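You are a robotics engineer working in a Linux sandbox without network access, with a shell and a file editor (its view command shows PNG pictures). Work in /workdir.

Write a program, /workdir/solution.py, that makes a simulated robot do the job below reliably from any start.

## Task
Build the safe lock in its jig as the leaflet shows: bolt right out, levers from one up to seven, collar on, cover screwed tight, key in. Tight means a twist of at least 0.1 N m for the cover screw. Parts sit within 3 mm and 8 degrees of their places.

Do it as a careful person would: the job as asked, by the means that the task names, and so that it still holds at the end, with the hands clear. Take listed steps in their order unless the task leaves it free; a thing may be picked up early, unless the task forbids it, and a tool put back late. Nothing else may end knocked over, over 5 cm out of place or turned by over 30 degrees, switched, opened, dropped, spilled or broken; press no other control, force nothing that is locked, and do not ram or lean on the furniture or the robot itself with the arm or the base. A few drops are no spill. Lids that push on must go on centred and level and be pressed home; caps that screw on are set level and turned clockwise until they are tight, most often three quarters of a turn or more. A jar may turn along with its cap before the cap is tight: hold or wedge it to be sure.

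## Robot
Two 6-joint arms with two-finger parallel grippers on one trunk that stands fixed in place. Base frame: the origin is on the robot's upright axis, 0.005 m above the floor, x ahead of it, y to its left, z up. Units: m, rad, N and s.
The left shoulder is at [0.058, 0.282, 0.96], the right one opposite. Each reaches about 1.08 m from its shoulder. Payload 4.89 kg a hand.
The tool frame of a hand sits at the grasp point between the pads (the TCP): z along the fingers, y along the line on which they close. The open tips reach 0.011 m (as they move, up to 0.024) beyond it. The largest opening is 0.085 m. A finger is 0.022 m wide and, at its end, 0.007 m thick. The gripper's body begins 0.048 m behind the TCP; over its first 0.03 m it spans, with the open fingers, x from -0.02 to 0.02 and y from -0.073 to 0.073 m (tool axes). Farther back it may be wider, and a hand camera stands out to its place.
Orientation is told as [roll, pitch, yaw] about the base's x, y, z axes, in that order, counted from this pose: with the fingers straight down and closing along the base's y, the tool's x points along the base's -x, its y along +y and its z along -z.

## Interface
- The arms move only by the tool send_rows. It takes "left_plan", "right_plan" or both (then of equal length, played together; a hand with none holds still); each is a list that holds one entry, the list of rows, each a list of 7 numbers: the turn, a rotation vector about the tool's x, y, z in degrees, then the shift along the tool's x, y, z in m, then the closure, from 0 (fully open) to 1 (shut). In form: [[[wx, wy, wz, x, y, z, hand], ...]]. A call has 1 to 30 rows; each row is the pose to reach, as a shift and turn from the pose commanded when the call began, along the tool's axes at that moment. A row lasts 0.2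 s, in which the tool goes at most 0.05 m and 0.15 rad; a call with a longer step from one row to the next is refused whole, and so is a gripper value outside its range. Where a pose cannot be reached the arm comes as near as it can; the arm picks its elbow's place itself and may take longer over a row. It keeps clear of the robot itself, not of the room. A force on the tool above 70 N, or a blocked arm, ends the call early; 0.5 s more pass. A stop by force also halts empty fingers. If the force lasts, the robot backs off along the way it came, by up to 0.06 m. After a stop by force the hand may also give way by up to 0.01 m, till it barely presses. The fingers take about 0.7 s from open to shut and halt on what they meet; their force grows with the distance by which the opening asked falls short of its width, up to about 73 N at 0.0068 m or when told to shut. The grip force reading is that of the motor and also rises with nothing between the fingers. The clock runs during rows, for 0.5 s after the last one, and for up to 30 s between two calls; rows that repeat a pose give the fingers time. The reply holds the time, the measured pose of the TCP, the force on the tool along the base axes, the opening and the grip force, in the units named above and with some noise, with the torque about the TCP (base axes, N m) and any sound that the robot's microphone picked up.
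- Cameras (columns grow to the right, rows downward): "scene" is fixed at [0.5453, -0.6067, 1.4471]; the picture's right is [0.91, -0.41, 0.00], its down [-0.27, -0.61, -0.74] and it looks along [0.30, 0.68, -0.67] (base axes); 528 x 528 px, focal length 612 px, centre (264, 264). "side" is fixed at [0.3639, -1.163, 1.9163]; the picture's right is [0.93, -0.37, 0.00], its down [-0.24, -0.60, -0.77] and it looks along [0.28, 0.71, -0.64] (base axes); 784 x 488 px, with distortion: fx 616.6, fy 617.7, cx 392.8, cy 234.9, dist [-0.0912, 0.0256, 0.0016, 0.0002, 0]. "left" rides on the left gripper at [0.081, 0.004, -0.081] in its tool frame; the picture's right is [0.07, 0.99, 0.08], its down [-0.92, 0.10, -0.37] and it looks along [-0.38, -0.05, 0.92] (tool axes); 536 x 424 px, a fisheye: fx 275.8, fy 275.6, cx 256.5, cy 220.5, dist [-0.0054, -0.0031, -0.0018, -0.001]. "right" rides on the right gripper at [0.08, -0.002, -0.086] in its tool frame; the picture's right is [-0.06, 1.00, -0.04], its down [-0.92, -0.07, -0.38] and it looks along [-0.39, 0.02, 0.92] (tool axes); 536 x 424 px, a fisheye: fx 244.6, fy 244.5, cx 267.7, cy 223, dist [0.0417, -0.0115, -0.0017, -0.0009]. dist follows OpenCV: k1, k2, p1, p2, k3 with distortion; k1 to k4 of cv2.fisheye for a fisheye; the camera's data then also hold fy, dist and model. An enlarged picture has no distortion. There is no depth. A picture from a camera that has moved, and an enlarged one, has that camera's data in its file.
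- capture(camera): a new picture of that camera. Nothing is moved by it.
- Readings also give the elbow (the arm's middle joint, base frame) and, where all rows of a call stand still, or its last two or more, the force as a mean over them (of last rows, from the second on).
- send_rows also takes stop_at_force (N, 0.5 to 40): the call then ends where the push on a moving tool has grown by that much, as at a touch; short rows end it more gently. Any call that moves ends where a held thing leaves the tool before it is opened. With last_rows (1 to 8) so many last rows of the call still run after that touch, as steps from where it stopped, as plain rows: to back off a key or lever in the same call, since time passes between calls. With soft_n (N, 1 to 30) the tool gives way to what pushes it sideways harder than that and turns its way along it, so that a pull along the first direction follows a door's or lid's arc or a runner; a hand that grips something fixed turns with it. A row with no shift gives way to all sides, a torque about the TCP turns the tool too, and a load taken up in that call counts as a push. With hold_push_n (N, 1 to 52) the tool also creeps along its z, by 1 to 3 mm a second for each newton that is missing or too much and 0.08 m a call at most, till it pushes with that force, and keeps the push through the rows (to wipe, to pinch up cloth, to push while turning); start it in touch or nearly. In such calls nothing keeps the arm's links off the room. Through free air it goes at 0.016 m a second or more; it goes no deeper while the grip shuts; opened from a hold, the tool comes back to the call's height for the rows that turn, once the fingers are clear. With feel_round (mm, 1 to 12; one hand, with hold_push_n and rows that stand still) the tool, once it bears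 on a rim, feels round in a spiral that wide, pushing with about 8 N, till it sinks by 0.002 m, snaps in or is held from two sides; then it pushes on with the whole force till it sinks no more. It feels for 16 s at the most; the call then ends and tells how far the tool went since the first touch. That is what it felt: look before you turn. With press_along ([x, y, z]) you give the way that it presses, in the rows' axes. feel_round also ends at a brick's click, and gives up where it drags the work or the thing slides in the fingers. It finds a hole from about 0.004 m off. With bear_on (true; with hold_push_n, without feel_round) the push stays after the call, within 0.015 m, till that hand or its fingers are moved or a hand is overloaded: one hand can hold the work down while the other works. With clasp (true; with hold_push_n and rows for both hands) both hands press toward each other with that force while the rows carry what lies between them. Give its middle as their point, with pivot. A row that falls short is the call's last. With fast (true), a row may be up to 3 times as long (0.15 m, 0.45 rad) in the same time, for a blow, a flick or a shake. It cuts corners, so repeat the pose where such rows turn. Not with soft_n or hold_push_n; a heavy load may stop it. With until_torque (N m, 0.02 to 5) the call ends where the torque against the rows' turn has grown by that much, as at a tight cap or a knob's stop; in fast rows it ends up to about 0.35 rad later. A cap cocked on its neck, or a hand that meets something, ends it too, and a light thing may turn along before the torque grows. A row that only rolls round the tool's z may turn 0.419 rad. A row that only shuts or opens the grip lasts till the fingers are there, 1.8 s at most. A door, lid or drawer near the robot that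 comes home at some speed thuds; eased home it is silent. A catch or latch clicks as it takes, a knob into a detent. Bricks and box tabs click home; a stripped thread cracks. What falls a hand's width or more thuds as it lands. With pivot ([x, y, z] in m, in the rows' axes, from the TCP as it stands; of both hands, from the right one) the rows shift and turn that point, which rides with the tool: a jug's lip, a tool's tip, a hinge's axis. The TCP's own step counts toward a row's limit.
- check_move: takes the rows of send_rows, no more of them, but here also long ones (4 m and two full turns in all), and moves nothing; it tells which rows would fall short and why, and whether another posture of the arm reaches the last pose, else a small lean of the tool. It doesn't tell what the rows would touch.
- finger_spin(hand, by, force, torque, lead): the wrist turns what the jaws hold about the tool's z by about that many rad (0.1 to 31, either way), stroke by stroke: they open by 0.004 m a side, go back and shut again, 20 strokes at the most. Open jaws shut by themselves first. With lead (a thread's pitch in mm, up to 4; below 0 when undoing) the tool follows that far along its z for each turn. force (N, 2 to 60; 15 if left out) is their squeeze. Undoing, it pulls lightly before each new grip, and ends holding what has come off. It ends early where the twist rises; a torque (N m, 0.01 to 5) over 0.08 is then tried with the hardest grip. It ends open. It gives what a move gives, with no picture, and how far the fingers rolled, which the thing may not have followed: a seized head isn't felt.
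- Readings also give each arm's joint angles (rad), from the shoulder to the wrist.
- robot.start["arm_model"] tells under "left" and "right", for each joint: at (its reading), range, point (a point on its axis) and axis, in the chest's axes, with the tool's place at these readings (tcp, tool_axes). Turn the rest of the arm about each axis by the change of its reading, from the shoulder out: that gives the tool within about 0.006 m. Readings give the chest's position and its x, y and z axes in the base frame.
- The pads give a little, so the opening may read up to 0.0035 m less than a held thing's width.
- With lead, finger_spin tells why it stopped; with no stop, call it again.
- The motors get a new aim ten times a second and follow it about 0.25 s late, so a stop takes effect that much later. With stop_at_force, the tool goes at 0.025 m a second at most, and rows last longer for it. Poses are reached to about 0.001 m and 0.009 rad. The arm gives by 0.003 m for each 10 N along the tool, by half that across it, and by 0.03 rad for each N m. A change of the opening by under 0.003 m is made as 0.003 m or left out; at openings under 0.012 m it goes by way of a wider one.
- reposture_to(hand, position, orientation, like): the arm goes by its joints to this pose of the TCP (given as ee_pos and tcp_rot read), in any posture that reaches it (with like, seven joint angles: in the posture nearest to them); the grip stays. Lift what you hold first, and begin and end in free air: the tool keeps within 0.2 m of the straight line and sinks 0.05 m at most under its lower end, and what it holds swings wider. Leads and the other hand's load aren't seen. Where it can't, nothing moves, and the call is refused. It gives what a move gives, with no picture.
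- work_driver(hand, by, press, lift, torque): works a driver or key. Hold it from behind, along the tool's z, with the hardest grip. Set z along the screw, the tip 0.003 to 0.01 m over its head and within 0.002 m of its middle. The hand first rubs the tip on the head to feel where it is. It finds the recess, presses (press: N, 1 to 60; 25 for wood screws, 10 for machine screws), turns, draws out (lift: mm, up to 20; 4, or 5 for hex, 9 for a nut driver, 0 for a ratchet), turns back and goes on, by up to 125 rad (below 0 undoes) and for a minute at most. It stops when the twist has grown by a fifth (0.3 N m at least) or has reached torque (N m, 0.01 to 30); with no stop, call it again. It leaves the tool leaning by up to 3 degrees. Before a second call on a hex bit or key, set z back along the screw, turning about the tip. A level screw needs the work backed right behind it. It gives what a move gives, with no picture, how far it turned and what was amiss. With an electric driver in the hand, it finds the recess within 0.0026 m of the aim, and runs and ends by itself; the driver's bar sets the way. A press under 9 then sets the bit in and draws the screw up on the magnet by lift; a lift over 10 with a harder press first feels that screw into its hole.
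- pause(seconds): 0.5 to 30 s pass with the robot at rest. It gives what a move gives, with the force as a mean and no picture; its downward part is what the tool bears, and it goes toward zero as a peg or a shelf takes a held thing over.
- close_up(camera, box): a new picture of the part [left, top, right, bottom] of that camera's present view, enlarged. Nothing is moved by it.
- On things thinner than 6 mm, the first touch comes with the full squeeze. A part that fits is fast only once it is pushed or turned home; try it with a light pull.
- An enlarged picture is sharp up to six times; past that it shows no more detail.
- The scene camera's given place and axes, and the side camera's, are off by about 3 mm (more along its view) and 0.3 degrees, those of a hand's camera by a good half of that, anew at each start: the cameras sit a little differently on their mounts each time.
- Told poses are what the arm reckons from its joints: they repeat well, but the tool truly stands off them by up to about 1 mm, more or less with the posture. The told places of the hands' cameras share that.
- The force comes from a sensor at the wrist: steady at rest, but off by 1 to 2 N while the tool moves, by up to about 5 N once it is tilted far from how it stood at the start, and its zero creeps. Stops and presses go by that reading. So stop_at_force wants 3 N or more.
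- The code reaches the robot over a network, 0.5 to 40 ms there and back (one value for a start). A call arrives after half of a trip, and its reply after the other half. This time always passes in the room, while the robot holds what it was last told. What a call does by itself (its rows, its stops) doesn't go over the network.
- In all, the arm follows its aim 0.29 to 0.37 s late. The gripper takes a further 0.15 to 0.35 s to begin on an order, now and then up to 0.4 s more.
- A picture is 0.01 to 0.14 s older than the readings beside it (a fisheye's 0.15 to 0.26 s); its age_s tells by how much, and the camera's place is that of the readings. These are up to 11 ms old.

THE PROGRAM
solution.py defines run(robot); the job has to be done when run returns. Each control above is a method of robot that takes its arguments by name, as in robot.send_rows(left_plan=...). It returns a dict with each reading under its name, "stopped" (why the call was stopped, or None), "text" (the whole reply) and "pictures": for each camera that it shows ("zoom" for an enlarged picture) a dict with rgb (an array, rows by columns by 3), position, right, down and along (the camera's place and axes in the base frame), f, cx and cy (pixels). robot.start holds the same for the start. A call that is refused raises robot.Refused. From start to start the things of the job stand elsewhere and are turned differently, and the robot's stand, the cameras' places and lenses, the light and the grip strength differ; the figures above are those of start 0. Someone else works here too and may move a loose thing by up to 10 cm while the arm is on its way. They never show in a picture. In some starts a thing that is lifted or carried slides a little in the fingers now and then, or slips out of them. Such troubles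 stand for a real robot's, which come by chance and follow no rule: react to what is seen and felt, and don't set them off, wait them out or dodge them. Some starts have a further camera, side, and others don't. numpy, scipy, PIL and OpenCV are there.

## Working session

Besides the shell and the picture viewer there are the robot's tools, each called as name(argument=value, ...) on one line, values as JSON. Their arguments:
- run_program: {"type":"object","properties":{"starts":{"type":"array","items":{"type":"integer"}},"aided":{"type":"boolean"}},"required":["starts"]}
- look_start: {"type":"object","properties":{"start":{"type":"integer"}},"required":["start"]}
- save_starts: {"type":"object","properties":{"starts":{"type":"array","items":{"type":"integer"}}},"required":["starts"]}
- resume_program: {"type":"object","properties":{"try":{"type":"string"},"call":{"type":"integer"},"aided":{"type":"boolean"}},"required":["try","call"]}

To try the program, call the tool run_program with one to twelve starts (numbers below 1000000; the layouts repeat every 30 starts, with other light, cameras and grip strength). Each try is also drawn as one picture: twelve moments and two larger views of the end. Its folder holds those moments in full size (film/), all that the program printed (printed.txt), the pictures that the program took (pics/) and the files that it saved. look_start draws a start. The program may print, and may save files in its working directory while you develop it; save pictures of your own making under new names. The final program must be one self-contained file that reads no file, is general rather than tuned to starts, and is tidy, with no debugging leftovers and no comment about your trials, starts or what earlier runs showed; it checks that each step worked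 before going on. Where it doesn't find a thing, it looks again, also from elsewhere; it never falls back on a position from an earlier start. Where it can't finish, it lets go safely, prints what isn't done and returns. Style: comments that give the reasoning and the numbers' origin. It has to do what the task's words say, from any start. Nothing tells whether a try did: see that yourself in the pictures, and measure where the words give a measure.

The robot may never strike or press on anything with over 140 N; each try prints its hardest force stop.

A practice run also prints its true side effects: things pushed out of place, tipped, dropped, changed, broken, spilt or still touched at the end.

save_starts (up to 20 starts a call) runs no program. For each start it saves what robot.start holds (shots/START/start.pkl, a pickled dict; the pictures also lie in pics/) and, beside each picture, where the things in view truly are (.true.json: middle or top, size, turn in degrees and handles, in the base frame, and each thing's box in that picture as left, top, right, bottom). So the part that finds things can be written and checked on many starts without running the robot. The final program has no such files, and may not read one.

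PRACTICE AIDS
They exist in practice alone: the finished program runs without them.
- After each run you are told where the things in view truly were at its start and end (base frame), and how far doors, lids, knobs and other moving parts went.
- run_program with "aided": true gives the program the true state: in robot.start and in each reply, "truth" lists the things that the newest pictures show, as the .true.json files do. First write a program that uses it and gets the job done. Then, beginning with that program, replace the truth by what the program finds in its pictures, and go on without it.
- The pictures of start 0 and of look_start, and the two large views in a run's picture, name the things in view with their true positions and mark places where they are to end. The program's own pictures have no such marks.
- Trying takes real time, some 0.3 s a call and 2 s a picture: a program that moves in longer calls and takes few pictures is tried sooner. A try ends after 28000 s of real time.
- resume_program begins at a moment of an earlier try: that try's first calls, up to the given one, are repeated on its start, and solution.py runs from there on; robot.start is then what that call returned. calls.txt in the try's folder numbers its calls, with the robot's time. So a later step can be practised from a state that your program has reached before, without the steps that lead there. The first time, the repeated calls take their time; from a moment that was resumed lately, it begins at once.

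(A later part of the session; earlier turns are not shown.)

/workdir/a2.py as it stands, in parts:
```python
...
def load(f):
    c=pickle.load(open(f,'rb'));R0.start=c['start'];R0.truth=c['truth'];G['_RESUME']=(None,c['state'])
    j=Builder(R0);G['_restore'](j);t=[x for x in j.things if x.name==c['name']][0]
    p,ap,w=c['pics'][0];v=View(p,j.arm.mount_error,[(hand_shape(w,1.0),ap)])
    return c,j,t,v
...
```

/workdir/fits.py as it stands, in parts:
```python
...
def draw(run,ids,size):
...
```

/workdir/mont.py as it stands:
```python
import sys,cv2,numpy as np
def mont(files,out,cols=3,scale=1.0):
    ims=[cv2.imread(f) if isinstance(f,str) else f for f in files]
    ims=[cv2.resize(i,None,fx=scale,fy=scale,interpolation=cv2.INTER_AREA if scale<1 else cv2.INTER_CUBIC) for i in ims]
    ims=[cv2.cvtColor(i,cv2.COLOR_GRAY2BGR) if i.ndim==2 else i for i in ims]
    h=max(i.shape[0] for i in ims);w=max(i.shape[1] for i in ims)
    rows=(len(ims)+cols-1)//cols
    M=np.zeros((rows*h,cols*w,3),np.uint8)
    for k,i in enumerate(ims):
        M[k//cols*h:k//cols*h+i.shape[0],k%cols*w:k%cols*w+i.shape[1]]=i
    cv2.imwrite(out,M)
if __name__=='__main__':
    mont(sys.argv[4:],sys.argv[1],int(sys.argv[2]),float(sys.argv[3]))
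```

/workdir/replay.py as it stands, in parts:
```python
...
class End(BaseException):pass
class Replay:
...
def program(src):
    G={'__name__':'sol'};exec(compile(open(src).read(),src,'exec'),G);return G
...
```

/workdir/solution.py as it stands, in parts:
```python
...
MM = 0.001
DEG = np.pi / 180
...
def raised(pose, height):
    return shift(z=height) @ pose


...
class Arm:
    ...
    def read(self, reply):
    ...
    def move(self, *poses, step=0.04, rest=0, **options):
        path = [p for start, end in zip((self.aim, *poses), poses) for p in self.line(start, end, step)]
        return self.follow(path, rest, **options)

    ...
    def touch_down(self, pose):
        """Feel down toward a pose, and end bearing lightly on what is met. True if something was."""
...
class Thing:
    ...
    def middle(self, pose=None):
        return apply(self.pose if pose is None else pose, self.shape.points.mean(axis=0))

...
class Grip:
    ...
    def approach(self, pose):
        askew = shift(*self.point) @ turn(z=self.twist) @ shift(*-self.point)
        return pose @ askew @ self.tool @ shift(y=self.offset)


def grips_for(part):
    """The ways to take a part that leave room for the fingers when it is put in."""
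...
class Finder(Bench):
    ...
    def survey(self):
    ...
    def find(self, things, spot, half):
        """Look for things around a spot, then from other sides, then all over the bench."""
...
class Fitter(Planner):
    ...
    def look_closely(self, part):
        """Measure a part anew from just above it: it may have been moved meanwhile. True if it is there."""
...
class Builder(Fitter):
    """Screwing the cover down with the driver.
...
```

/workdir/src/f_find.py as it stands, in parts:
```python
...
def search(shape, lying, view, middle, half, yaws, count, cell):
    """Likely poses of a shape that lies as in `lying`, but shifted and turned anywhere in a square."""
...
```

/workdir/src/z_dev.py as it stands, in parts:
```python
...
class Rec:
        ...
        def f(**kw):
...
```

run_program(starts=[4,7,9,10,11,14,15,16], aided=true)

```text
start 4: the program ran to its end; ended at 1718 s after 742 calls; force stops 0; side effects: none; picture: runs/029_start4/film.png
truly, at the start (base frame, m): red marked lever middle [0.911, 0.206, 0.767], turned -94.0 degrees; white marked lever middle [0.792, 0.204, 0.767], turned -104.0 degrees; green marked lever middle [0.738, 0.125, 0.767], turned 88.0 degrees; yellow marked lever middle [0.794, 0.13, 0.767], turned 80.0 degrees; blue marked lever middle [0.747, 0.201, 0.767], turned 89.0 degrees; orange marked lever middle [0.852, 0.214, 0.767], turned -94.0 degrees; black marked lever middle [0.845, 0.127, 0.767], turned 95.0 degrees; lever collar middle [0.904, 0.11, 0.768], turned -94.0 degrees; lock bolt middle [0.615, -0.221, 0.759], turned 88.0 degrees; lock cover middle [0.751, -0.273, 0.755], turned 53.0 degrees; safe key middle [0.903, -0.258, 0.797], turned -94.0 degrees; stubby screwdriver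 middle [0.903, -0.424, 0.763], turned -10.0 degrees
truly, at the end (base frame, m): red marked lever middle [0.843, -0.071, 0.767], turned -94.0 degrees; white marked lever middle [0.841, -0.071, 0.769], turned -94.0 degrees; green marked lever middle [0.843, -0.072, 0.772], turned -94.0 degrees; yellow marked lever middle [0.842, -0.071, 0.774], turned -94.0 degrees; blue marked lever middle [0.843, -0.072, 0.776], turned -94.0 degrees; orange marked lever middle [0.841, -0.071, 0.779], turned -94.0 degrees; black marked lever middle [0.843, -0.072, 0.781], turned -92.0 degrees; lever collar middle [0.845, -0.047, 0.784], turned -160.0 degrees; lock bolt middle [0.842, -0.098, 0.775], turned -94.0 degrees; lock cover middle [0.835, -0.081, 0.795], turned -93.0 degrees; safe key middle [0.817, -0.08, 0.807], turned -95.0 degrees; cover screw middle [0.81, -0.031, 0.786], turned 94.0 degrees; stubby screwdriver middle [0.903, -0.424, 0.763], turned -12.0 degrees
The lock is built.

start 7: the program ran to its end; ended at 584 s after 297 calls; force stops 0; side effects: none; picture: runs/029_start7/film.png
truly, at the start (base frame, m): red marked lever middle [0.928, 0.28, 0.75], turned -92.0 degrees; white marked lever middle [0.873, 0.293, 0.75], turned -96.0 degrees; green marked lever middle [0.761, 0.229, 0.75], turned 76.0 degrees; yellow marked lever middle [0.762, 0.31, 0.75], turned -95.0 degrees; blue marked lever middle [0.817, 0.293, 0.75], turned -91.0 degrees; orange marked lever middle [0.804, 0.208, 0.75], turned -85.0 degrees; black marked lever middle [0.867, 0.215, 0.75], turned 82.0 degrees; lever collar middle [0.923, 0.196, 0.751], turned -95.0 degrees; lock bolt middle [0.687, -0.078, 0.743], turned -134.0 degrees; lock cover middle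 [0.834, -0.164, 0.738], turned -99.0 degrees; safe key middle [0.917, -0.171, 0.781], turned -95.0 degrees; cover screw middle [0.909, -0.215, 0.759], turned -95.0 degrees; cover screw middle [0.905, -0.259, 0.759], turned -95.0 degrees; stubby screwdriver middle [0.804, -0.355, 0.747], turned -25.0 degrees
truly, at the end (base frame, m): red marked lever middle [0.859, 0.015, 0.75], turned -95.0 degrees; white marked lever middle [0.858, 0.015, 0.753], turned -95.0 degrees; green marked lever middle [0.861, 0.016, 0.755], turned -94.0 degrees; yellow marked lever middle [0.859, 0.016, 0.758], turned -94.0 degrees; blue marked lever middle [0.861, 0.015, 0.76], turned -94.0 degrees; orange marked lever middle [0.859, 0.015, 0.762], turned -94.0 degrees; black marked lever middle [0.86, 0.015, 0.765], turned -94.0 degrees; lever collar middle [0.863, 0.04, 0.768], turned -137.0 degrees; lock bolt middle [0.859, -0.011, 0.758], turned -95.0 degrees; lock cover middle [0.852, 0.006, 0.779], turned -95.0 degrees; safe key middle [0.915, -0.172, 0.781], turned -94.0 degrees; cover screw middle [0.827, 0.057, 0.777], turned -170.0 degrees; cover screw middle [0.909, -0.001, 0.751], turned -166.0 degrees; stubby screwdriver middle [0.804, -0.355, 0.747], turned -25.0 degrees
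Stopped: the screw 2 is out of reach.
Not done: screw 2 is not in place; key is not in place; screw 1 is not tight; screw 2 is not tight.

start 9: the program ran to its end; ended at 966 s after 443 calls; force stops 0; side effects: none; picture: runs/029_start9/film.png
truly, at the start (base frame, m): red marked lever middle [0.717, 0.149, 0.754], turned -102.0 degrees; white marked lever middle [0.82, 0.223, 0.754], turned -87.0 degrees; green marked lever middle [0.824, 0.138, 0.754], turned -87.0 degrees; yellow marked lever middle [0.705, 0.232, 0.754], turned -87.0 degrees; blue marked lever middle [0.874, 0.241, 0.754], turned -87.0 degrees; orange marked lever middle [0.767, 0.23, 0.754], turned -81.0 degrees; black marked lever middle [0.768, 0.143, 0.754], turned -88.0 degrees; lever collar middle [0.88, 0.142, 0.754], turned -87.0 degrees; lock bolt middle [0.662, -0.333, 0.746], turned 155.0 degrees; lock cover middle [0.827, -0.321, 0.742], turned 41.0 degrees; safe key middle [0.924, -0.224, 0.784], turned -87.0 degrees; cover screw middle [0.923, -0.267, 0.762], turned -87.0 degrees; cover screw middle [0.926, -0.31, 0.762], turned -87.0 degrees; stubby screwdriver middle [0.72, -0.438, 0.75], turned 29.0 degrees
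truly, at the end (base frame, m): red marked lever middle [0.843, -0.046, 0.754], turned -86.0 degrees; white marked lever middle [0.841, -0.047, 0.756], turned -87.0 degrees; green marked lever middle [0.843, -0.046, 0.758], turned -87.0 degrees; yellow marked lever middle [0.842, -0.046, 0.761], turned -87.0 degrees; blue marked lever middle [0.843, -0.046, 0.763], turned -86.0 degrees; orange marked lever middle [0.842, -0.046, 0.765], turned -87.0 degrees; black marked lever middle [0.843, -0.047, 0.768], turned -87.0 degrees; lever collar middle [0.842, -0.022, 0.771], turned -129.0 degrees; lock bolt middle [0.844, -0.071, 0.761], turned -87.0 degrees; lock cover middle [0.837, -0.056, 0.782], turned -87.0 degrees; safe key middle [0.924, -0.224, 0.784], turned -87.0 degrees; cover screw middle [0.924, -0.14, 0.738], turned -114.0 degrees; cover screw middle [0.926, -0.31, 0.762], turned -87.0 degrees; stubby screwdriver middle [0.72, -0.438, 0.75], turned 29.0 degrees
Stopped: the screw 1 would not go in its place.
Not done: screw 1 is not in place; screw 2 is not in place; key is not in place; screw 1 is not tight; screw 2 is not tight.

start 10: the program ran to its end; ended at 1792 s after 912 calls; force stops 0; side effects: none; picture: runs/029_start10/film.png
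truly, at the start (base frame, m): red marked lever middle [0.808, 0.224, 0.764], turned -90.0 degrees; white marked lever middle [0.864, 0.217, 0.764], turned 89.0 degrees; green marked lever middle [0.762, 0.317, 0.764], turned -96.0 degrees; yellow marked lever middle [0.814, 0.299, 0.764], turned 78.0 degrees; blue marked lever middle [0.871, 0.294, 0.764], turned 74.0 degrees; orange marked lever middle [0.931, 0.295, 0.764], turned 90.0 degrees; black marked lever middle [0.752, 0.229, 0.764], turned -95.0 degrees; lever collar middle [0.92, 0.199, 0.764], turned -96.0 degrees; lock bolt middle [0.653, -0.219, 0.757], turned 103.0 degrees; lock cover middle [0.776, -0.2, 0.752], turned -101.0 degrees; safe key middle [0.904, -0.166, 0.796], turned -96.0 degrees; stubby screwdriver middle [0.883, -0.371, 0.761], turned 28.0 degrees
truly, at the end (base frame, m): red marked lever middle [0.853, 0.021, 0.764], turned -96.0 degrees; white marked lever middle [0.851, 0.021, 0.767], turned -97.0 degrees; green marked lever middle [0.854, 0.021, 0.769], turned -97.0 degrees; yellow marked lever middle [0.851, 0.021, 0.772], turned -98.0 degrees; blue marked lever middle [0.853, 0.02, 0.774], turned -97.0 degrees; orange marked lever middle [0.851, 0.02, 0.777], turned -97.0 degrees; black marked lever middle [0.852, 0.02, 0.779], turned -97.0 degrees; lever collar middle [0.857, 0.046, 0.783], turned 107.0 degrees; lock bolt middle [0.852, -0.006, 0.772], turned -96.0 degrees; lock cover middle [0.845, 0.012, 0.794], turned -96.0 degrees; safe key middle [0.824, 0.014, 0.806], turned -96.0 degrees; cover screw middle [0.87, -0.041, 0.784], turned 96.0 degrees; stubby screwdriver middle [0.884, -0.375, 0.761], turned 26.0 degrees
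The lock is built.

start 11: the program ran to its end; ended at 2873 s after 936 calls; force stops 0; side effects: none; picture: runs/029_start11/film.png
truly, at the start (base frame, m): red marked lever middle [0.743, 0.246, 0.76], turned -95.0 degrees; white marked lever middle [0.791, 0.361, 0.76], turned -84.0 degrees; green marked lever middle [0.805, 0.276, 0.76], turned -72.0 degrees; yellow marked lever middle [0.687, 0.35, 0.76], turned -83.0 degrees; blue marked lever middle [0.849, 0.367, 0.76], turned -84.0 degrees; orange marked lever middle [0.736, 0.355, 0.76], turned -84.0 degrees; black marked lever middle [0.692, 0.25, 0.76], turned -84.0 degrees; lever collar middle [0.861, 0.267, 0.761], turned -84.0 degrees; lock bolt middle [0.671, -0.234, 0.752], turned -85.0 degrees; lock cover middle [0.789, -0.163, 0.748], turned -90.0 degrees; safe key middle [0.925, -0.096, 0.789], turned -84.0 degrees; cover screw middle [0.925, -0.138, 0.768], turned -84.0 degrees; cover screw middle [0.929, -0.18, 0.768], turned -84.0 degrees; stubby screwdriver middle [0.887, -0.3, 0.756], turned 68.0 degrees
truly, at the end (base frame, m): red marked lever middle [0.743, 0.246, 0.76], turned -95.0 degrees; white marked lever middle [0.791, 0.361, 0.76], turned -84.0 degrees; green marked lever middle [0.805, 0.276, 0.76], turned -72.0 degrees; yellow marked lever middle [0.687, 0.35, 0.76], turned -83.0 degrees; blue marked lever middle [0.849, 0.367, 0.76], turned -84.0 degrees; orange marked lever middle [0.736, 0.355, 0.76], turned -84.0 degrees; black marked lever middle [0.692, 0.25, 0.76], turned -84.0 degrees; lever collar middle [0.861, 0.267, 0.761], turned -84.0 degrees; lock bolt middle [0.835, -0.157, 0.752], turned 38.0 degrees; lock cover middle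 [0.79, -0.17, 0.748], turned -93.0 degrees; safe key middle [0.925, -0.096, 0.789], turned -84.0 degrees; cover screw middle [0.925, -0.138, 0.768], turned -84.0 degrees; cover screw middle [0.929, -0.18, 0.768], turned -84.0 degrees; stubby screwdriver middle [0.887, -0.3, 0.756], turned 68.0 degrees
RuntimeError('practice budget')

start 14: the program ran to its end; ended at 1048 s after 517 calls; force stops 0; side effects: none; picture: runs/029_start14/film.png
truly, at the start (base frame, m): red marked lever middle [0.905, 0.23, 0.757], turned 84.0 degrees; white marked lever middle [0.853, 0.24, 0.757], turned -91.0 degrees; green marked lever middle [0.728, 0.158, 0.757], turned -91.0 degrees; yellow marked lever middle [0.739, 0.264, 0.757], turned -97.0 degrees; blue marked lever middle [0.84, 0.14, 0.757], turned -99.0 degrees; orange marked lever middle [0.794, 0.258, 0.757], turned -97.0 degrees; black marked lever middle [0.782, 0.185, 0.757], turned 92.0 degrees; lever collar middle [0.896, 0.145, 0.758], turned -97.0 degrees; lock bolt middle [0.676, -0.282, 0.749], turned 153.0 degrees; lock cover middle [0.67, -0.133, 0.745], turned 98.0 degrees; safe key middle [0.878, -0.223, 0.786], turned -97.0 degrees; cover screw middle [0.869, -0.265, 0.765], turned -97.0 degrees; cover screw middle [0.865, -0.307, 0.765], turned -97.0 degrees
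truly, at the end (base frame, m): red marked lever middle [0.827, -0.034, 0.757], turned -96.0 degrees; white marked lever middle [0.825, -0.034, 0.759], turned -97.0 degrees; green marked lever middle [0.828, -0.034, 0.761], turned -97.0 degrees; yellow marked lever middle [0.827, -0.034, 0.764], turned -96.0 degrees; blue marked lever middle [0.828, -0.034, 0.766], turned -97.0 degrees; orange marked lever middle [0.826, -0.034, 0.768], turned -96.0 degrees; black marked lever middle [0.827, -0.033, 0.771], turned -97.0 degrees; lever collar middle [0.831, -0.01, 0.774], turned 0.0 degrees; lock bolt middle [0.825, -0.059, 0.764], turned -97.0 degrees; lock cover middle [0.82, -0.042, 0.784], turned -97.0 degrees; safe key middle [0.878, -0.223, 0.786], turned -97.0 degrees; cover screw middle [0.797, 0.007, 0.782], turned -130.0 degrees; cover screw middle [0.843, -0.092, 0.782], turned 158.0 degrees
Stopped: the driver is out of reach.
Not done: key is not in place; screw 1 is not tight; screw 2 is not tight; the screwdriver is not back.

start 15: the program ran to its end; ended at 828 s after 355 calls; force stops 0; side effects: none; picture: runs/029_start15/film.png
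truly, at the start (base frame, m): red marked lever middle [0.762, 0.154, 0.768], turned -86.0 degrees; white marked lever middle [0.75, 0.246, 0.768], turned -96.0 degrees; green marked lever middle [0.809, 0.258, 0.768], turned -86.0 degrees; yellow marked lever middle [0.714, 0.157, 0.768], turned 80.0 degrees; blue marked lever middle [0.81, 0.177, 0.768], turned -75.0 degrees; orange marked lever middle [0.863, 0.258, 0.768], turned -66.0 degrees; black marked lever middle [0.698, 0.273, 0.768], turned 95.0 degrees; lever collar middle [0.875, 0.163, 0.769], turned -86.0 degrees; lock bolt middle [0.693, -0.427, 0.76], turned 50.0 degrees; lock cover middle [0.734, -0.239, 0.756], turned -104.0 degrees; safe key middle [0.927, -0.202, 0.797], turned -86.0 degrees; cover screw middle [0.927, -0.245, 0.776], turned -86.0 degrees; cover screw middle [0.93, -0.287, 0.776], turned -86.0 degrees
truly, at the end (base frame, m): red marked lever middle [0.842, -0.026, 0.768], turned -84.0 degrees; white marked lever middle [0.84, -0.026, 0.77], turned -83.0 degrees; green marked lever middle [0.842, -0.026, 0.772], turned -86.0 degrees; yellow marked lever middle [0.84, -0.026, 0.775], turned -86.0 degrees; blue marked lever middle [0.842, -0.026, 0.777], turned -85.0 degrees; orange marked lever middle [0.84, -0.026, 0.779], turned -87.0 degrees; black marked lever middle [0.842, -0.025, 0.782], turned -86.0 degrees; lever collar middle [1.055, 0.16, 0.751], turned -167.0 degrees; lock bolt middle [0.845, -0.051, 0.775], turned -86.0 degrees; lock cover middle [0.734, -0.239, 0.756], turned -104.0 degrees; safe key middle [0.927, -0.202, 0.797], turned -86.0 degrees; cover screw middle [0.927, -0.245, 0.776], turned -86.0 degrees; stubby screwdriver middle [0.888, -0.405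, 0.764], turned -11.0 degrees
Stopped: the collar would not go in its place.
Not done: collar is not in place; cover is not in place; screw 1 is not in place; screw 2 is not in place; key is not in place; screw 1 is not tight; screw 2 is not tight.

start 16: the program ran to its end; ended at 880 s after 418 calls; force stops 0; side effects: none; picture: runs/029_start16/film.png
truly, at the start (base frame, m): red marked lever middle [0.817, 0.238, 0.762], turned -87.0 degrees; white marked lever middle [0.87, 0.229, 0.762], turned -82.0 degrees; green marked lever middle [0.757, 0.253, 0.762], turned 85.0 degrees; yellow marked lever middle [0.753, 0.151, 0.762], turned -91.0 degrees; blue marked lever middle [0.808, 0.161, 0.762], turned -100.0 degrees; orange marked lever middle [0.859, 0.149, 0.762], turned 87.0 degrees; black marked lever middle [0.919, 0.224, 0.762], turned -103.0 degrees; lever collar middle [0.918, 0.139, 0.763], turned -95.0 degrees; lock bolt middle [0.651, -0.33, 0.755], turned -3.0 degrees; lock cover middle [0.713, -0.213, 0.75], turned -70.0 degrees; safe key middle [0.911, -0.228, 0.794], turned -95.0 degrees; cover screw middle [0.904, -0.272, 0.771], turned -95.0 degrees; cover screw middle [0.9, -0.316, 0.771], turned -95.0 degrees; stubby screwdriver middle [0.75, -0.434, 0.759], turned 25.0 degrees
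truly, at the end (base frame, m): red marked lever middle [0.855, -0.042, 0.763], turned -95.0 degrees; white marked lever middle [0.854, -0.042, 0.765], turned -95.0 degrees; green marked lever middle [0.856, -0.042, 0.767], turned -95.0 degrees; yellow marked lever middle [0.854, -0.042, 0.77], turned -95.0 degrees; blue marked lever middle [0.856, -0.041, 0.772], turned -95.0 degrees; orange marked lever middle [0.854, -0.042, 0.775], turned -95.0 degrees; black marked lever middle [0.855, -0.042, 0.777], turned -95.0 degrees; lock bolt middle [0.854, -0.067, 0.771], turned -95.0 degrees; lock cover middle [0.848, -0.051, 0.792], turned -95.0 degrees; safe key middle [0.913, -0.228, 0.794], turned -94.0 degrees; cover screw middle [0.657, -0.039, 0.747], turned 111.0 degrees; cover screw middle [0.822, 0.0, 0.788], turned -171.0 degrees; stubby screwdriver middle [0.75, -0.434, 0.759], turned 25.0 degrees
Stopped: the screw 2 would not go in its place.
Not done: screw 2 is not in place; key is not in place; screw 1 is not tight; screw 2 is not tight.
```

```bash
cd /workdir; ls runs | tail -9; python3 sv.py '029*' | cut -c1-420
```

```text
028_start8
029_start10
029_start11
029_start14
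029_start15
029_start16
029_start4
029_start7
029_start9
## 029_start10
 163 DROP lever 7: e.96 FOUND@169(1mm t179/180) pinchl8 no-hold pinchl8 handover-lever OK <235 !! send_rows ['heard: thud']> 
 236 DROP cover: e.80 FOUND@242(0mm t1/0) gripr0 OK 
 799 DROP key: e.55 e.49 e.39 e.41 e.49 e.39 e.61 FOUND@829(66mm t25/103) gripl1 no-hold gripl1 no-hold gripl2 no-hold gripl4 closely#245=.39 e.64 FOUND@859(0mm t101/103) pinchr9 handover-key missed-seat missed-seat missed-seat OK 
 [912 1792s] END scale 
## 029_start11
closely#23=.13 e.86 FOUND@50(0mm t1/0) 
 60 DROP bolt: e.76 FOUND@66(0mm t175/176) pinchr7 handover-bolt 
 84 SLIP: e.43 e.45 e.45 e.38 e.58 FOUND@106(272mm t101/176) pinchr7 closely#36=.38 e.45 e.45 e.46 e.45 e.37 e.38 e.39 e.37 none e.47 e.44 e.50 e.49 e.41 e.43 e.38 e.37 none e.44 e.54 e.41 e.56 FOUND@193(268mm t81/176) pinchr7 closely#38=.41 e.45 e.44 e.42 e.43 e.39 e.40 e.37 e.38 none e.49 e.48 e.52 e.52 e.49 e.48 e.41 e.40 none e.44 e.54 e.48 e.48 e.46 e.46 e.44 e.45 none e.47 e.62 FOUND@301(286mm t98/176) pinchr6 
 [936 2873s] END scale 
## 029_start14
closely#23=.07 e.94 FOUND@50(0mm t0/0) 
 61 DROP bolt: e.75 FOUND@67(0mm t163/163) pinchl9 handover-bolt 
 76 SLIP: e.81 FOUND@82(0mm t165/164) pinchl6 handover-bolt missed-seat missed-seat missed-seat missed-seat missed-seat OK 
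 280 DROP lever 7: e.94 FOUND@286(0mm t179/180) pinchl9 handover-lever 
 307 SLIP: e.40 e.89 FOUND@317(1mm t0/0) gripl8 no-hold gripl7 closely#112=.38 e.94 FOUND@335(0mm t5/0) gripl9 gripl6 
 343 SLIP: no-hold gripl6 closely#116=.21 e.91 FOUND@353(0mm t2/0) gripl8 no-hold gripl6 closely#119=.34 e.93 FOUND@370(0mm t2/0) gripl8 
 377 SLIP: no-hold gripl7 closely#122=.21 e.94 FOUND@387(0mm t1/0) gripl6 
 393 SLIP: no-hold gripl7 closely#125=.28 e.94 FOUND@403(0mm t1/0) gripl7 OK 
 499 DROP driver: e.31 e.27 none e.61 FOUND@515(12mm t80/22) 
 [517 1048s] END scale 
## 029_start15
 182 DROP collar: e.29 e.60 FOUND@192(244mm t106/180) pinchl27 no-hold pinchl27 no-hold pinchl28 no-hold pinchl28 no-hold pinchl30 no-hold pinchl30 no-hold pinchl31 no-hold pinchl31 no-hold pinchl30 no-hold pinchl30 no-hold pinchl32 no-hold pinchl32 no-hold pinchl33 no-hold pinchl33 closely#96=.43 e.49 e.74 FOUND@301(311mm t90/180) pinchl27 closely#98=.45 e.61 FOUND@309(334mm t86/180) gripl36 closely#100=.23 e.78 FOU
 [355 828s] END scale 0
## 029_start16
 182 DROP collar: e.85 FOUND@188(0mm t2/0) gripl4 OK 
 250 DROP screw 2: e.56 FOUND@256(4mm t169/78) pinchr8 no-hold pinchr8 closely#109=.47 e.66 FOUND@272(5mm t166/78) pinchr9 closely#111=.45 e.63 FOUND@280(6mm t175/78) pinchr8 closely#113=.28 e.65 FOUND@288(2mm t79/78) pinchr13 handover-screw hand_over#121=.25 set-down e.64 FOUND@317(10mm t172/78) pinchr8 closely#123=.49 e.58 FOUND@325(9mm t174/78) pinchr8 closely#125=.35 e.63 FOUND@334(10mm t174/78) pinchr8 closely#1
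 [418 880s] END scale 1
## 029_start4
 203 DROP cover: e.56 FOUND@209(0mm t0/0) gripr0 OK <233 !! send_rows ['heard: thud']> 
 234 DROP screw 2: e.60 FOUND@240(6mm t71/78) pinchr8 closely#101=.45 e.66 FOUND@249(1mm t78/78) pinchr8 handover-screw missed-seat set-down e.69 FOUND@288(1mm t83/78) pinchr9 handover-screw missed-seat set-down e.65 FOUND@327(6mm t175/78) pinchr9 no-hold pinchr8 closely#124=.42 e.68 FOUND@343(9mm t165/78) pinchr8 closely#126=.45 e.67 FOUND@351(6mm t90/78) pinchr8 closely#128=.49 e.62 FOUND@359(12mm t175/78) pinchr8 
 433 DROP driver: e.48 e.56 FOUND@443(4mm t141/60) pinchl53 set-down e.85 FOUND@464(3mm t83/22) gripr8 gripr0 OK 
 [742 1718s] END scale 
## 029_start7
<51 !! send_rows ['heard: thud']> 
 52 DROP bolt: e.82 FOUND@58(0mm t90/90) pinchl11 handover-bolt OK 
 197 DROP collar: e.85 FOUND@203(0mm t6/0) gripl2 OK 
 261 DROP screw 2: e.50 e.56 FOUND@271(123mm t83/180) gripr63 closely#117=.27 e.47 e.55 e.52 e.50 e.62 FOUND@295(183mm t136/180) 
 [297 584s] END scale 1
## 029_start9
 177 DROP collar: e.88 FOUND@183(0mm t2/0) gripl3 OK 
 229 DROP screw 1: e.46 e.51 e.39 e.47 e.49 e.52 e.37 e.38 none e.61 FOUND@269(107mm t175/78) pinchr8 e.51 e.47 e.44 e.40 e.59 FOUND@293(5mm t178/78) pinchr8 no-hold pinchr9 e.68 FOUND@308(3mm t11/78) gripr0 closely#106=.46 e.49 e.54 e.50 e.47 e.64 FOUND@332(4mm t169/78) pinchr8 e.61 FOUND@340(6mm t14/78) gripr0 no-hold gripr1 closely#111=.38 e.60 FOUND@355(7mm t15/78) gripr1 closely#113=.49 e.67 FOUND@363(11mm t173/
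 [443 966s] END scale 0
```

```bash
cd /workdir && rm -f v/f.png; grep -h "fit#" runs/029_start16/log.txt | sed -n '115,123p' | awk '{printf "%s:%s:%s ",$3,$4,$6}'; echo; sed -n '/^\[7[3-9] /,/^\[84 /p' runs/029_start11/log.txt | grep -v slid | sed 's/  */ /g' | cut -c1-110 | head -14; python3 - <<'EOF'
from fits import *
I=draw('029_start16',['109','115','116','121'],330)+draw('029_start11',['c66','c87','35'],330)+draw('029_start14',['c515'],330)
mont(I,'v/f.png',4)
EOF
```

```text
fit#114:_t:0.66 fit#115:look_closely:0.79 fit#116:look_at_load:0.58 fit#117:slid:0.59 fit#118:slid:0.79 fit#119:look_at_load:0.81 fit#120:slid:0.74 fit#121:hand_over:0.25 fit#122:_t:0.52 
[73 147s] fit#30 look_at_load sup 0.86 (611.0 -182.4 795.0 y-10.0 t173.9) moved 1.3mm 1.4deg
[73 147s] in hand bolt [ 0.89 0.21 -0.88] [ 0.03 -1.44 -0.1 ] w 25.9
[73 147s] NOTE handover bolt [104.83 0. 3. ] 0.0 0.0
[75 153s] fit#32 look_at_load sup 0.75 (668.4 -28.6 972.1 y90.4 t77.1) moved 1.4mm 1.8deg
[75 153s] in hand bolt [-0.93 -0.19 1.07] [-0.01 1.83 0.11] w 25.9
[78 161s] fit#34 hand_over sup 0.93 (668.2 -27.9 972.3 y89.0 t78.1) moved 0.8mm 1.2deg
[80 166s] gripped bolt width 25.9 of 26.0 64.3 [-2.3 3.32 -0.71]
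[84 177s] !! send_rows ['heard: thud', 'stopped in row 9 (left hand): the held thing left the tool; the comman
```

View /workdir/v/f.png

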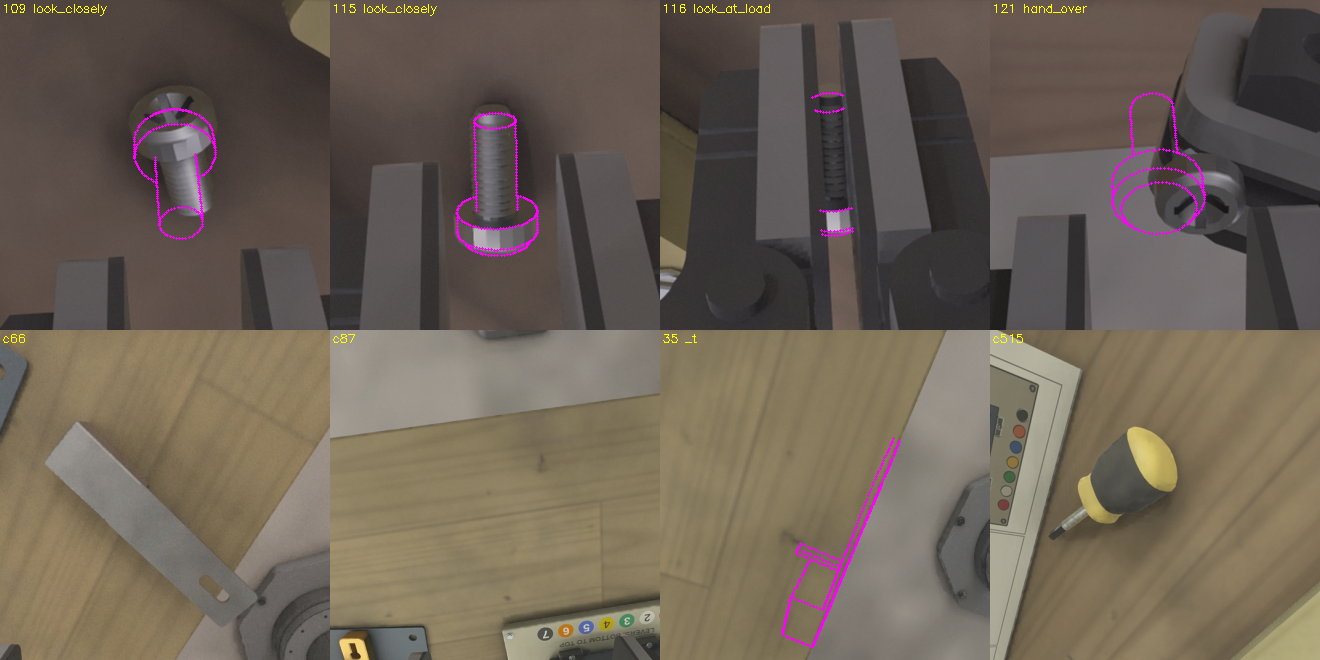

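```bash
cd /workdir
cat > cc.py <<'EOF'
import pickle,sys,numpy as np
C=pickle.load(open('/workdir/runs/%s/rec.pkl'%sys.argv[1],'rb'))[1]
for i in range(int(sys.argv[2]),int(sys.argv[3])+1):
    n,k,o=C[i-1]
    if n!='send_rows':continue
    s='left' if 'left_plan' in k else 'right';R=k[s+'_plan'][0]
    print(i,s[0],len(R),'%.0f %.0f %.1f'%tuple(np.array(o[s+'_ee_pos'])*1e3),'ask %.1f w %.1f g%.0f'%(85*(1-R[-1][6]),o[s+'_gripper_width']*1e3,o[s+'_grip_force']),'F %.0f %.0f %.0f'%tuple(o[s+'_contact_force']),(o['stopped'] or '')[11:52].replace('(%s hand): '%s,''))
EOF
python3 cc.py 029_start11 79 84; python3 cc.py 029_start14 72 76;python3 cc.py 029_start14 301 307; echo; python3 cc.py 029_start14 320 329;python3 cc.py 029_start14 340 344; grep -h "^\[3[123][0-9] .*\(grip \|gripped\)" runs/029_start14/log.txt | sed 's/  */ /g;s/array//;s/'"'"'//g' | cut -c1-160 | head -4
```

```text
79 l 13 669 20 875.4 ask 36.0 w 35.9 g0 F -1 2 -2 
80 l 3 668 20 875.0 ask 18.0 w 25.9 g64 F -3 4 -0 
81 r 3 669 -24 906.4 ask 31.9 w 32.4 g0 F 7 -2 3 
82 r 7 669 -101 927.2 ask 31.9 w 32.4 g0 F 8 -2 2 
83 r 24 550 -500 991.2 ask 31.9 w 32.4 g0 F 0 0 0 
84 l 30 701 16 917.7 ask 18.0 w 18.1 g0 F -2 2 -2 row 9 the held thing left th
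72 l 26 810 -85 805.3 ask 32.0 w 31.7 g0 F -0 -1 0 
73 l 3 811 -85 805.3 ask 18.2 w 25.9 g79 F -0 -0 1 
74 l 4 810 -86 830.9 ask 18.2 w 25.9 g79 F -0 0 -2 
76 l 27 734 -39 883.4 ask 18.2 w 17.9 g0 F 1 -1 -1 row 12 the held thing left t
301 r 3 661 -29 873.9 ask 20.1 w 24.3 g43 F -1 -0 1 
302 l 3 662 6 888.6 ask 73.5 w 73.9 g0 F 2 1 -1 
303 l 30 662 56 902.1 ask 73.5 w 73.9 g0 F 2 0 -1 
304 l 17 662 84 909.7 ask 73.5 w 73.9 g0 F 2 -0 -1 
305 l 30 566 439 977.7 ask 73.5 w 73.9 g0 F 0 -1 -1 
306 l 6 550 500 988.8 ask 73.5 w 73.9 g0 F 0 -1 -0 
307 r 30 697 -29 862.4 ask 20.1 w 20.0 g0 F -1 -0 1 row 8 the held thing left t

321 l 2 668 58 770.5 ask 38.0 w 38.1 g0 F -0 -1 -0 
322 l 10 668 58 760.9 ask 38.0 w 38.1 g0 F -0 -0 0 row 10 the force on the tool
323 l 3 668 58 760.9 ask 38.0 w 38.1 g0 F 0 -0 2 
324 l 1 668 58 760.9 ask 38.0 w 38.1 g0 F -0 -0 2 
325 l 3 668 58 764.5 ask 20.1 w 20.8 g0 F -1 0 9 
326 l 3 668 58 764.8 ask 38.0 w 38.1 g0 F 0 -0 -0 
327 l 1 667 58 766.6 ask 38.0 w 38.1 g0 F 0 -0 -0 
328 l 6 644 66 782.0 ask 40.0 w 40.8 g0 F 0 -0 -0 
340 l 2 667 49 772.6 ask 30.0 w 30.1 g0 F 0 -0 0 
341 l 11 667 49 761.8 ask 30.0 w 30.1 g0 F 0 -0 1 row 11 the force on the tool
342 l 3 667 49 761.8 ask 30.0 w 30.1 g0 F -0 0 3 
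343 l 3 667 49 764.7 ask 20.1 w 20.3 g0 F -0 -0 1 row 2 the held thing left th
344 l 3 667 49 764.8 ask 30.0 w 30.4 g0 F -0 -0 0 
[317 584s] grip lever 7 left cost 8.8 {point: ([5.84, 0. , 1.2 ]), yaw: 3.142, width: 0.024, offset: 0.004, probe: 0.004, opening: 0.038, cost: 7.8}
[325 610s] gripped lever 7 width 20.8 of 24.1 0.0 [-1.11 -0.2 7.65]
[327 614s] grip lever 7 left cost 7.8 {point: ([29.19, -1.17, 1.2 ]), yaw: 3.142, width: 0.026, offset: 0.004, probe: 0.004, opening: 0.04, cost: 7.0}
[335 634s] grip lever 7 left cost 9.5 {point: ([29.19, -1.17, 1.2 ]), yaw: 3.142, width: 0.026, offset: 0.004, probe: 0.004, opening: 0.04, cost: 7.0}
```

```bash
cd /workdir && cat > pg.py <<'EOF'
import glob,re,pickle,sys
for f in sorted(sum([glob.glob('runs/%s/log.txt'%a) for a in sys.argv[1:]],[])):
    C=None;g=None;o=[];tilt=0
    for l in open(f):
        if 'look_closely' in l:tilt=float(re.search(r' t([\d.]+)\)',l)[1])
        if '] grip ' in l:g=l
        if 'gripped lever' in l and 'probe' in g and min(tilt,180-tilt)<6:
            C=C or pickle.load(open(f.replace('log.txt','rec.pkl'),'rb'))[1];n=int(l[1:].split()[0]);s=g.split()[5];a,b=C[n-2][2],C[n-1][2]
            v=lambda k:float((re.search("'%s': ([-\\d.]+)"%k,g) or [0,0])[1])
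            o.append('%s p%.0f o%.0f dw%.1f g%.0f dz%.1f F%.0f>%.0f;'%('pinch' if 'pinch' in g else '',v('pitch')*57.3,v('offset')*1e3,float(l.split()[6])-float(l.split()[8]),b[s+'_grip_force'],(b[s+'_ee_pos'][2]-a[s+'_ee_pos'][2])*1e3,a[s+'_contact_force'][2],b[s+'_contact_force'][2]))
    if o:print(f[5:-8],*o)
EOF
python3 pg.py '01[2-8]*' '02[7-9]*'
```

```text
027_start13  p30 o0 dw-4.2 g2 dz0.6 F6>7;  p24 o0 dw0.0 g26 dz0.4 F4>5;
027_start5  p0 o0 dw0.0 g18 dz0.5 F3>5;
028_start0 pinch p0 o0 dw0.4 g35 dz0.4 F3>4; pinch p0 o0 dw-0.2 g35 dz0.0 F-1>-1; pinch p0 o0 dw-0.2 g28 dz2.0 F1>7;  p0 o0 dw0.2 g34 dz0.7 F3>5;
028_start8 pinch p-12 o0 dw0.1 g22 dz2.1 F2>6;  p16 o0 dw4.9 g0 dz-0.1 F2>6;  p16 o0 dw0.1 g27 dz0.7 F3>3;
029_start10 pinch p24 o0 dw0.3 g24 dz0.4 F6>6; pinch p24 o0 dw0.0 g23 dz0.0 F-1>-1;
029_start14 pinch p0 o0 dw0.1 g30 dz2.1 F1>4; pinch p0 o0 dw0.2 g30 dz-0.1 F-2>-2;  p0 o4 dw-3.3 g0 dz3.6 F2>9;  p0 o0 dw-3.8 g0 dz2.9 F3>1;  p0 o4 dw-4.0 g0 dz3.6 F3>9;  p0 o-4 dw-4.1 g0 dz3.6 F2>2;  p0 o0 dw-6.1 g0 dz2.9 F2>1;  p8 o0 dw0.2 g44 dz0.5 F2>2;
```

```bash
cd /workdir && cat > resume.py <<'EOF'
"""python3 resume.py RUN 'checkpoint'|callno [extra.py]: builds solution.py to go on from a checkpoint (callno: first pick/find at or after that call)"""
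import sys,pickle,base64,glob,zlib,os,copy
from replay import *
run=glob.glob('/workdir/runs/'+sys.argv[1])[0];st=pickle.load(open(run+'/rec.pkl','rb'))[0]
if sys.argv[2].isdigit():
    f='%s/ck%s.pkl'%(run,sys.argv[2])
    if not os.path.exists(f):
        G=program(run+'/solution.py');G.get('_DROP',{}).update(budget=1e9)
        drops=[l for l in open(run+'/log.txt') if 'PRACTICE DROP' in l]
        def md(self,part,goal):
            R=G['_ROB'][0];n=[int(l[1:].split()[0]) for l in drops if 0<int(l[1:].split()[0])-R.n<=4]
            if n:
                while R.n<n[0]:self.arm.read(R.send_rows())
                self.arm.aim=self.arm.pose;raise G['Slipped']
        G['_maybe_drop']=md
        for cls,name in(('Fitter','pick'),('Finder','find')):
            def h(self,*a,o=getattr(G[cls],name)):
                if G['_ROB'][0].n>=int(sys.argv[2]):pickle.dump(G['_state'](self),open(f,'wb'));raise End('snapshot')
                return o(self,*a)
            setattr(G[cls],name,h)
        G['run'](Replay(run))
    ck=pickle.load(open(f,'rb'))
else:ck=pickle.load(open(run+'/ck.pkl','rb'))[sys.argv[2]]
for c,p in st['pictures'].items():p['rgb']=p['rgb']*0
src=''.join(open(f).read() for f in sorted(glob.glob('/workdir/src/[a-w]_*.py'))+sys.argv[3:])
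src+='\nimport pickle,base64,zlib\n_RESUME=pickle.loads(zlib.decompress(base64.b64decode(%r)))\n'%base64.b64encode(zlib.compress(pickle.dumps((st,ck))))+open('/workdir/src/z_dev.py').read()
open('/workdir/solution.py','w').write(src);compile(src,'s','exec');print('call',ck['n'])
EOF
cat > src/x_flat.py <<'EOF'

def _build(self):
    self.survey();part=self.levers[6];arm=self.arm;g=np.random.default_rng(0);T={}
    trials=[(p,sq,pre) for p in(0,4,8,16) for sq in(2.2,4) for pre in(0,1.5)]*3;g.shuffle(trials)
    for p,sq,pre in trials:
        if not part.known:self.find([part],part.middle(),.1)
        grip=[x for x in grips_for(part) if x.probe and not(x.pitch or x.roll or x.offset)][0];grip.pitch=p*DEG
        arm.opening=grip.opening;arm.move(raised(grip.approach(part.pose),.02),rest=2)
        if not self.look_closely(part):continue
        tool=grip.approach(part.pose);arm.move(raised(tool,.003),step=.01);arm.touch_down(raised(tool,-.004))
        if pre:arm.move(raised(arm.aim,-pre*MM))
        f=arm.force[2];arm.grip(grip.width-sq*MM);arm.move(raised(arm.aim,.006),rest=1);ok=arm.reply[arm.side+'_grip_force']>8
        T.setdefault((p,sq,pre),[]).append('%s%.0f/%.0f'%('+' if ok else '-',f,arm.reply[arm.side+'_grip_force']))
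        arm.move(raised(arm.aim,-.004));arm.grip(grip.opening)
    for k in sorted(T):print(k,*T[k])
    raise RuntimeError('end')
Builder.build=_build
EOF
python3 resume.py 029_start14 403 src/x_flat.py
```

```text
End('snapshot')
call 403
```

resume_program(try="029_start14", call=403, aided=true)

```text
start 14: the program ran to its end; ended at 1465 s after 477 calls; force stops 2, the hardest at 70 N; side effects: none; picture: runs/030_start14/film.png
truly, at the start (base frame, m): red marked lever middle [0.905, 0.23, 0.757], turned 84.0 degrees; white marked lever middle [0.853, 0.24, 0.757], turned -91.0 degrees; green marked lever middle [0.728, 0.158, 0.757], turned -91.0 degrees; yellow marked lever middle [0.739, 0.264, 0.757], turned -97.0 degrees; blue marked lever middle [0.84, 0.14, 0.757], turned -99.0 degrees; orange marked lever middle [0.794, 0.258, 0.757], turned -97.0 degrees; black marked lever middle [0.782, 0.185, 0.757], turned 92.0 degrees; lever collar middle [0.896, 0.145, 0.758], turned -97.0 degrees; lock bolt middle [0.676, -0.282, 0.749], turned 153.0 degrees; lock cover middle [0.67, -0.133, 0.745], turned 98.0 degrees; safe key middle [0.878, -0.223, 0.786], turned -97.0 degrees; cover screw middle [0.869, -0.265, 0.765], turned -97.0 degrees; cover screw middle [0.865, -0.307, 0.765], turned -97.0 degrees
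truly, at the end (base frame, m): red marked lever middle [0.827, -0.034, 0.757], turned -96.0 degrees; white marked lever middle [0.825, -0.034, 0.759], turned -97.0 degrees; green marked lever middle [0.828, -0.034, 0.761], turned -97.0 degrees; yellow marked lever middle [0.827, -0.034, 0.764], turned -96.0 degrees; blue marked lever middle [0.828, -0.034, 0.766], turned -97.0 degrees; orange marked lever middle [0.826, -0.034, 0.768], turned -96.0 degrees; black marked lever middle [0.671, 0.112, 0.739], turned 137.0 degrees; lever collar middle [0.896, 0.145, 0.758], turned -97.0 degrees; lock bolt middle [0.825, -0.059, 0.764], turned -97.0 degrees; lock cover middle [0.67, -0.133, 0.745], turned 98.0 degrees; safe key middle [0.878, -0.223, 0.786], turned -97.0 degrees; cover screw middle [0.869, -0.265, 0.765], turned -97.0 degrees; cover screw middle [0.865, -0.307, 0.765], turned -97.0 degrees; stubby screwdriver middle [0.837, -0.407, 0.753], turned 45.0 degrees
(0, 2.2, 0) -2/0 -2/0
(0, 2.2, 1.5) -5/0 -5/0 -11/0
(0, 4, 0) +2/38 -2/0 -2/0
(0, 4, 1.5) -5/0 -5/0
(4, 2.2, 0) -2/0 -2/0 -2/0
(4, 2.2, 1.5) -5/0 -5/0 -12/0
(4, 4, 0) -2/0 -2/0 -9/0
(4, 4, 1.5) -5/0 -11/0 -12/0
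(8, 2.2, 0) +2/18 -2/0 +5/20
(8, 2.2, 1.5) +5/18 -12/0
(8, 4, 0) +2/31 -2/0
(8, 4, 1.5) +5/30
(16, 2.2, 0) -4/0
(16, 2.2, 1.5) -4/0 +6/9 -13/0
(16, 4, 0) +2/12 +2/20 -10/0
(16, 4, 1.5) -12/0 -12/7 -15/0
RuntimeError('end')
```

```bash
cd /workdir && python3 - <<'EOF'
import pickle,numpy as np
from scipy.spatial.transform import Rotation as R
C=pickle.load(open('runs/030_start14/rec.pkl','rb'))[1];o=[]
for i,(n,k,r) in enumerate(C[:-1]):
    if n=='send_rows' and 'left_plan' in k and C[i-1][0]=='send_rows' and 'left_plan' in C[i-1][1] and k['left_plan'][0][0][6]>C[i-1][1]['left_plan'][0][0][6]+.05 and len(k['left_plan'][0])==3:
        M=R.from_euler('xyz',C[i-1][2]['left_tcp_rot']).as_matrix();o.append((round(np.degrees(M[2,1]),1),'%.0f'%np.degrees(abs(M[2,0])),'+' if C[i+1][2].get('left_grip_force',0)>8 else '-'))
print(' '.join('%.1f/p%s%s'%x for x in sorted(o)))
print([(i,r['stopped'][:70],r['left_ee_pos']) for i,(n,k,r) in enumerate(C) if 'exceed' in (r.get('stopped') or '') or '70 N' in (r.get('stopped') or '')])
EOF
```

```text
-0.1/p0+ -0.1/p0- 0.0/p0- 0.0/p0- 0.0/p0- 0.0/p0- 0.0/p0- 0.0/p0- 0.0/p16+ 0.0/p4- -0.0/p4- 0.0/p8+ 0.1/p0- 0.1/p16+ 0.1/p4- 0.1/p4- 0.1/p4- 0.1/p4- 0.1/p8+ 0.1/p8+ 0.1/p9- 0.2/p16- 0.2/p17+ 0.2/p4- 0.2/p4- 0.2/p8+ 0.3/p0- 0.3/p16- 0.3/p8+ 0.4/p16- 0.4/p17- 0.4/p17- 0.4/p4- 0.4/p4- 0.5/p16- 0.5/p4- 0.5/p8- 0.6/p4- 0.7/p8- 1.2/p16-
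[(85, 'stopped in row 2 (left hand): the force on the tool passed its limit a', [0.6561, 0.0703, 0.7642]), (120, 'stopped in row 1 (left hand): the force on the tool passed its limit a', [0.6597, 0.0753, 0.7652])]
```

```bash
cd /workdir && python3 cc.py 030_start14 82 88 | cut -c1-70; python3 cc.py 030_start14 118 122 | cut -c1-70; python3 - <<'EOF'
from fits import *
import pickle
C=pickle.load(open('runs/030_start14/rec.pkl','rb'))[1]
print(C[85][2]['stopped'])
mont(draw('030_start14',['1','8'],420),'v/f.png',2)
EOF
```

```text
82 l 2 655 71 765.8 ask 32.0 w 32.0 g0 F -0 -1 0 
83 l 6 655 71 761.6 ask 32.0 w 32.0 g0 F -0 -0 0 row 6 the force on th
84 l 3 655 71 761.5 ask 32.0 w 32.0 g0 F -1 -0 2 
85 l 1 655 71 761.5 ask 32.0 w 32.0 g0 F -2 -0 5 
86 l 3 656 70 764.2 ask 22.4 w 22.1 g0 F -1 -1 4 row 2 the force on th
87 l 2 656 70 769.5 ask 22.4 w 22.1 g0 F -0 -0 -1 
88 l 1 656 70 765.5 ask 22.4 w 22.1 g0 F -0 0 0 
118 l 2 659 76 766.5 ask 32.0 w 31.7 g0 F -0 -0 -0 
119 l 6 659 76 762.3 ask 32.0 w 31.7 g0 F -0 0 0 row 5 the force on th
120 l 3 659 76 762.3 ask 32.0 w 31.7 g0 F -1 0 2 
121 l 3 660 75 765.2 ask 22.4 w 12.5 g0 F -1 0 1 row 1 the force on th
122 l 2 660 76 771.3 ask 22.4 w 22.1 g0 F -0 -0 -1 
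stopped in row 2 (left hand): the force on the tool passed its limit at 70 N (the readings are from after the stop); the commanded pose is now the measured one
```

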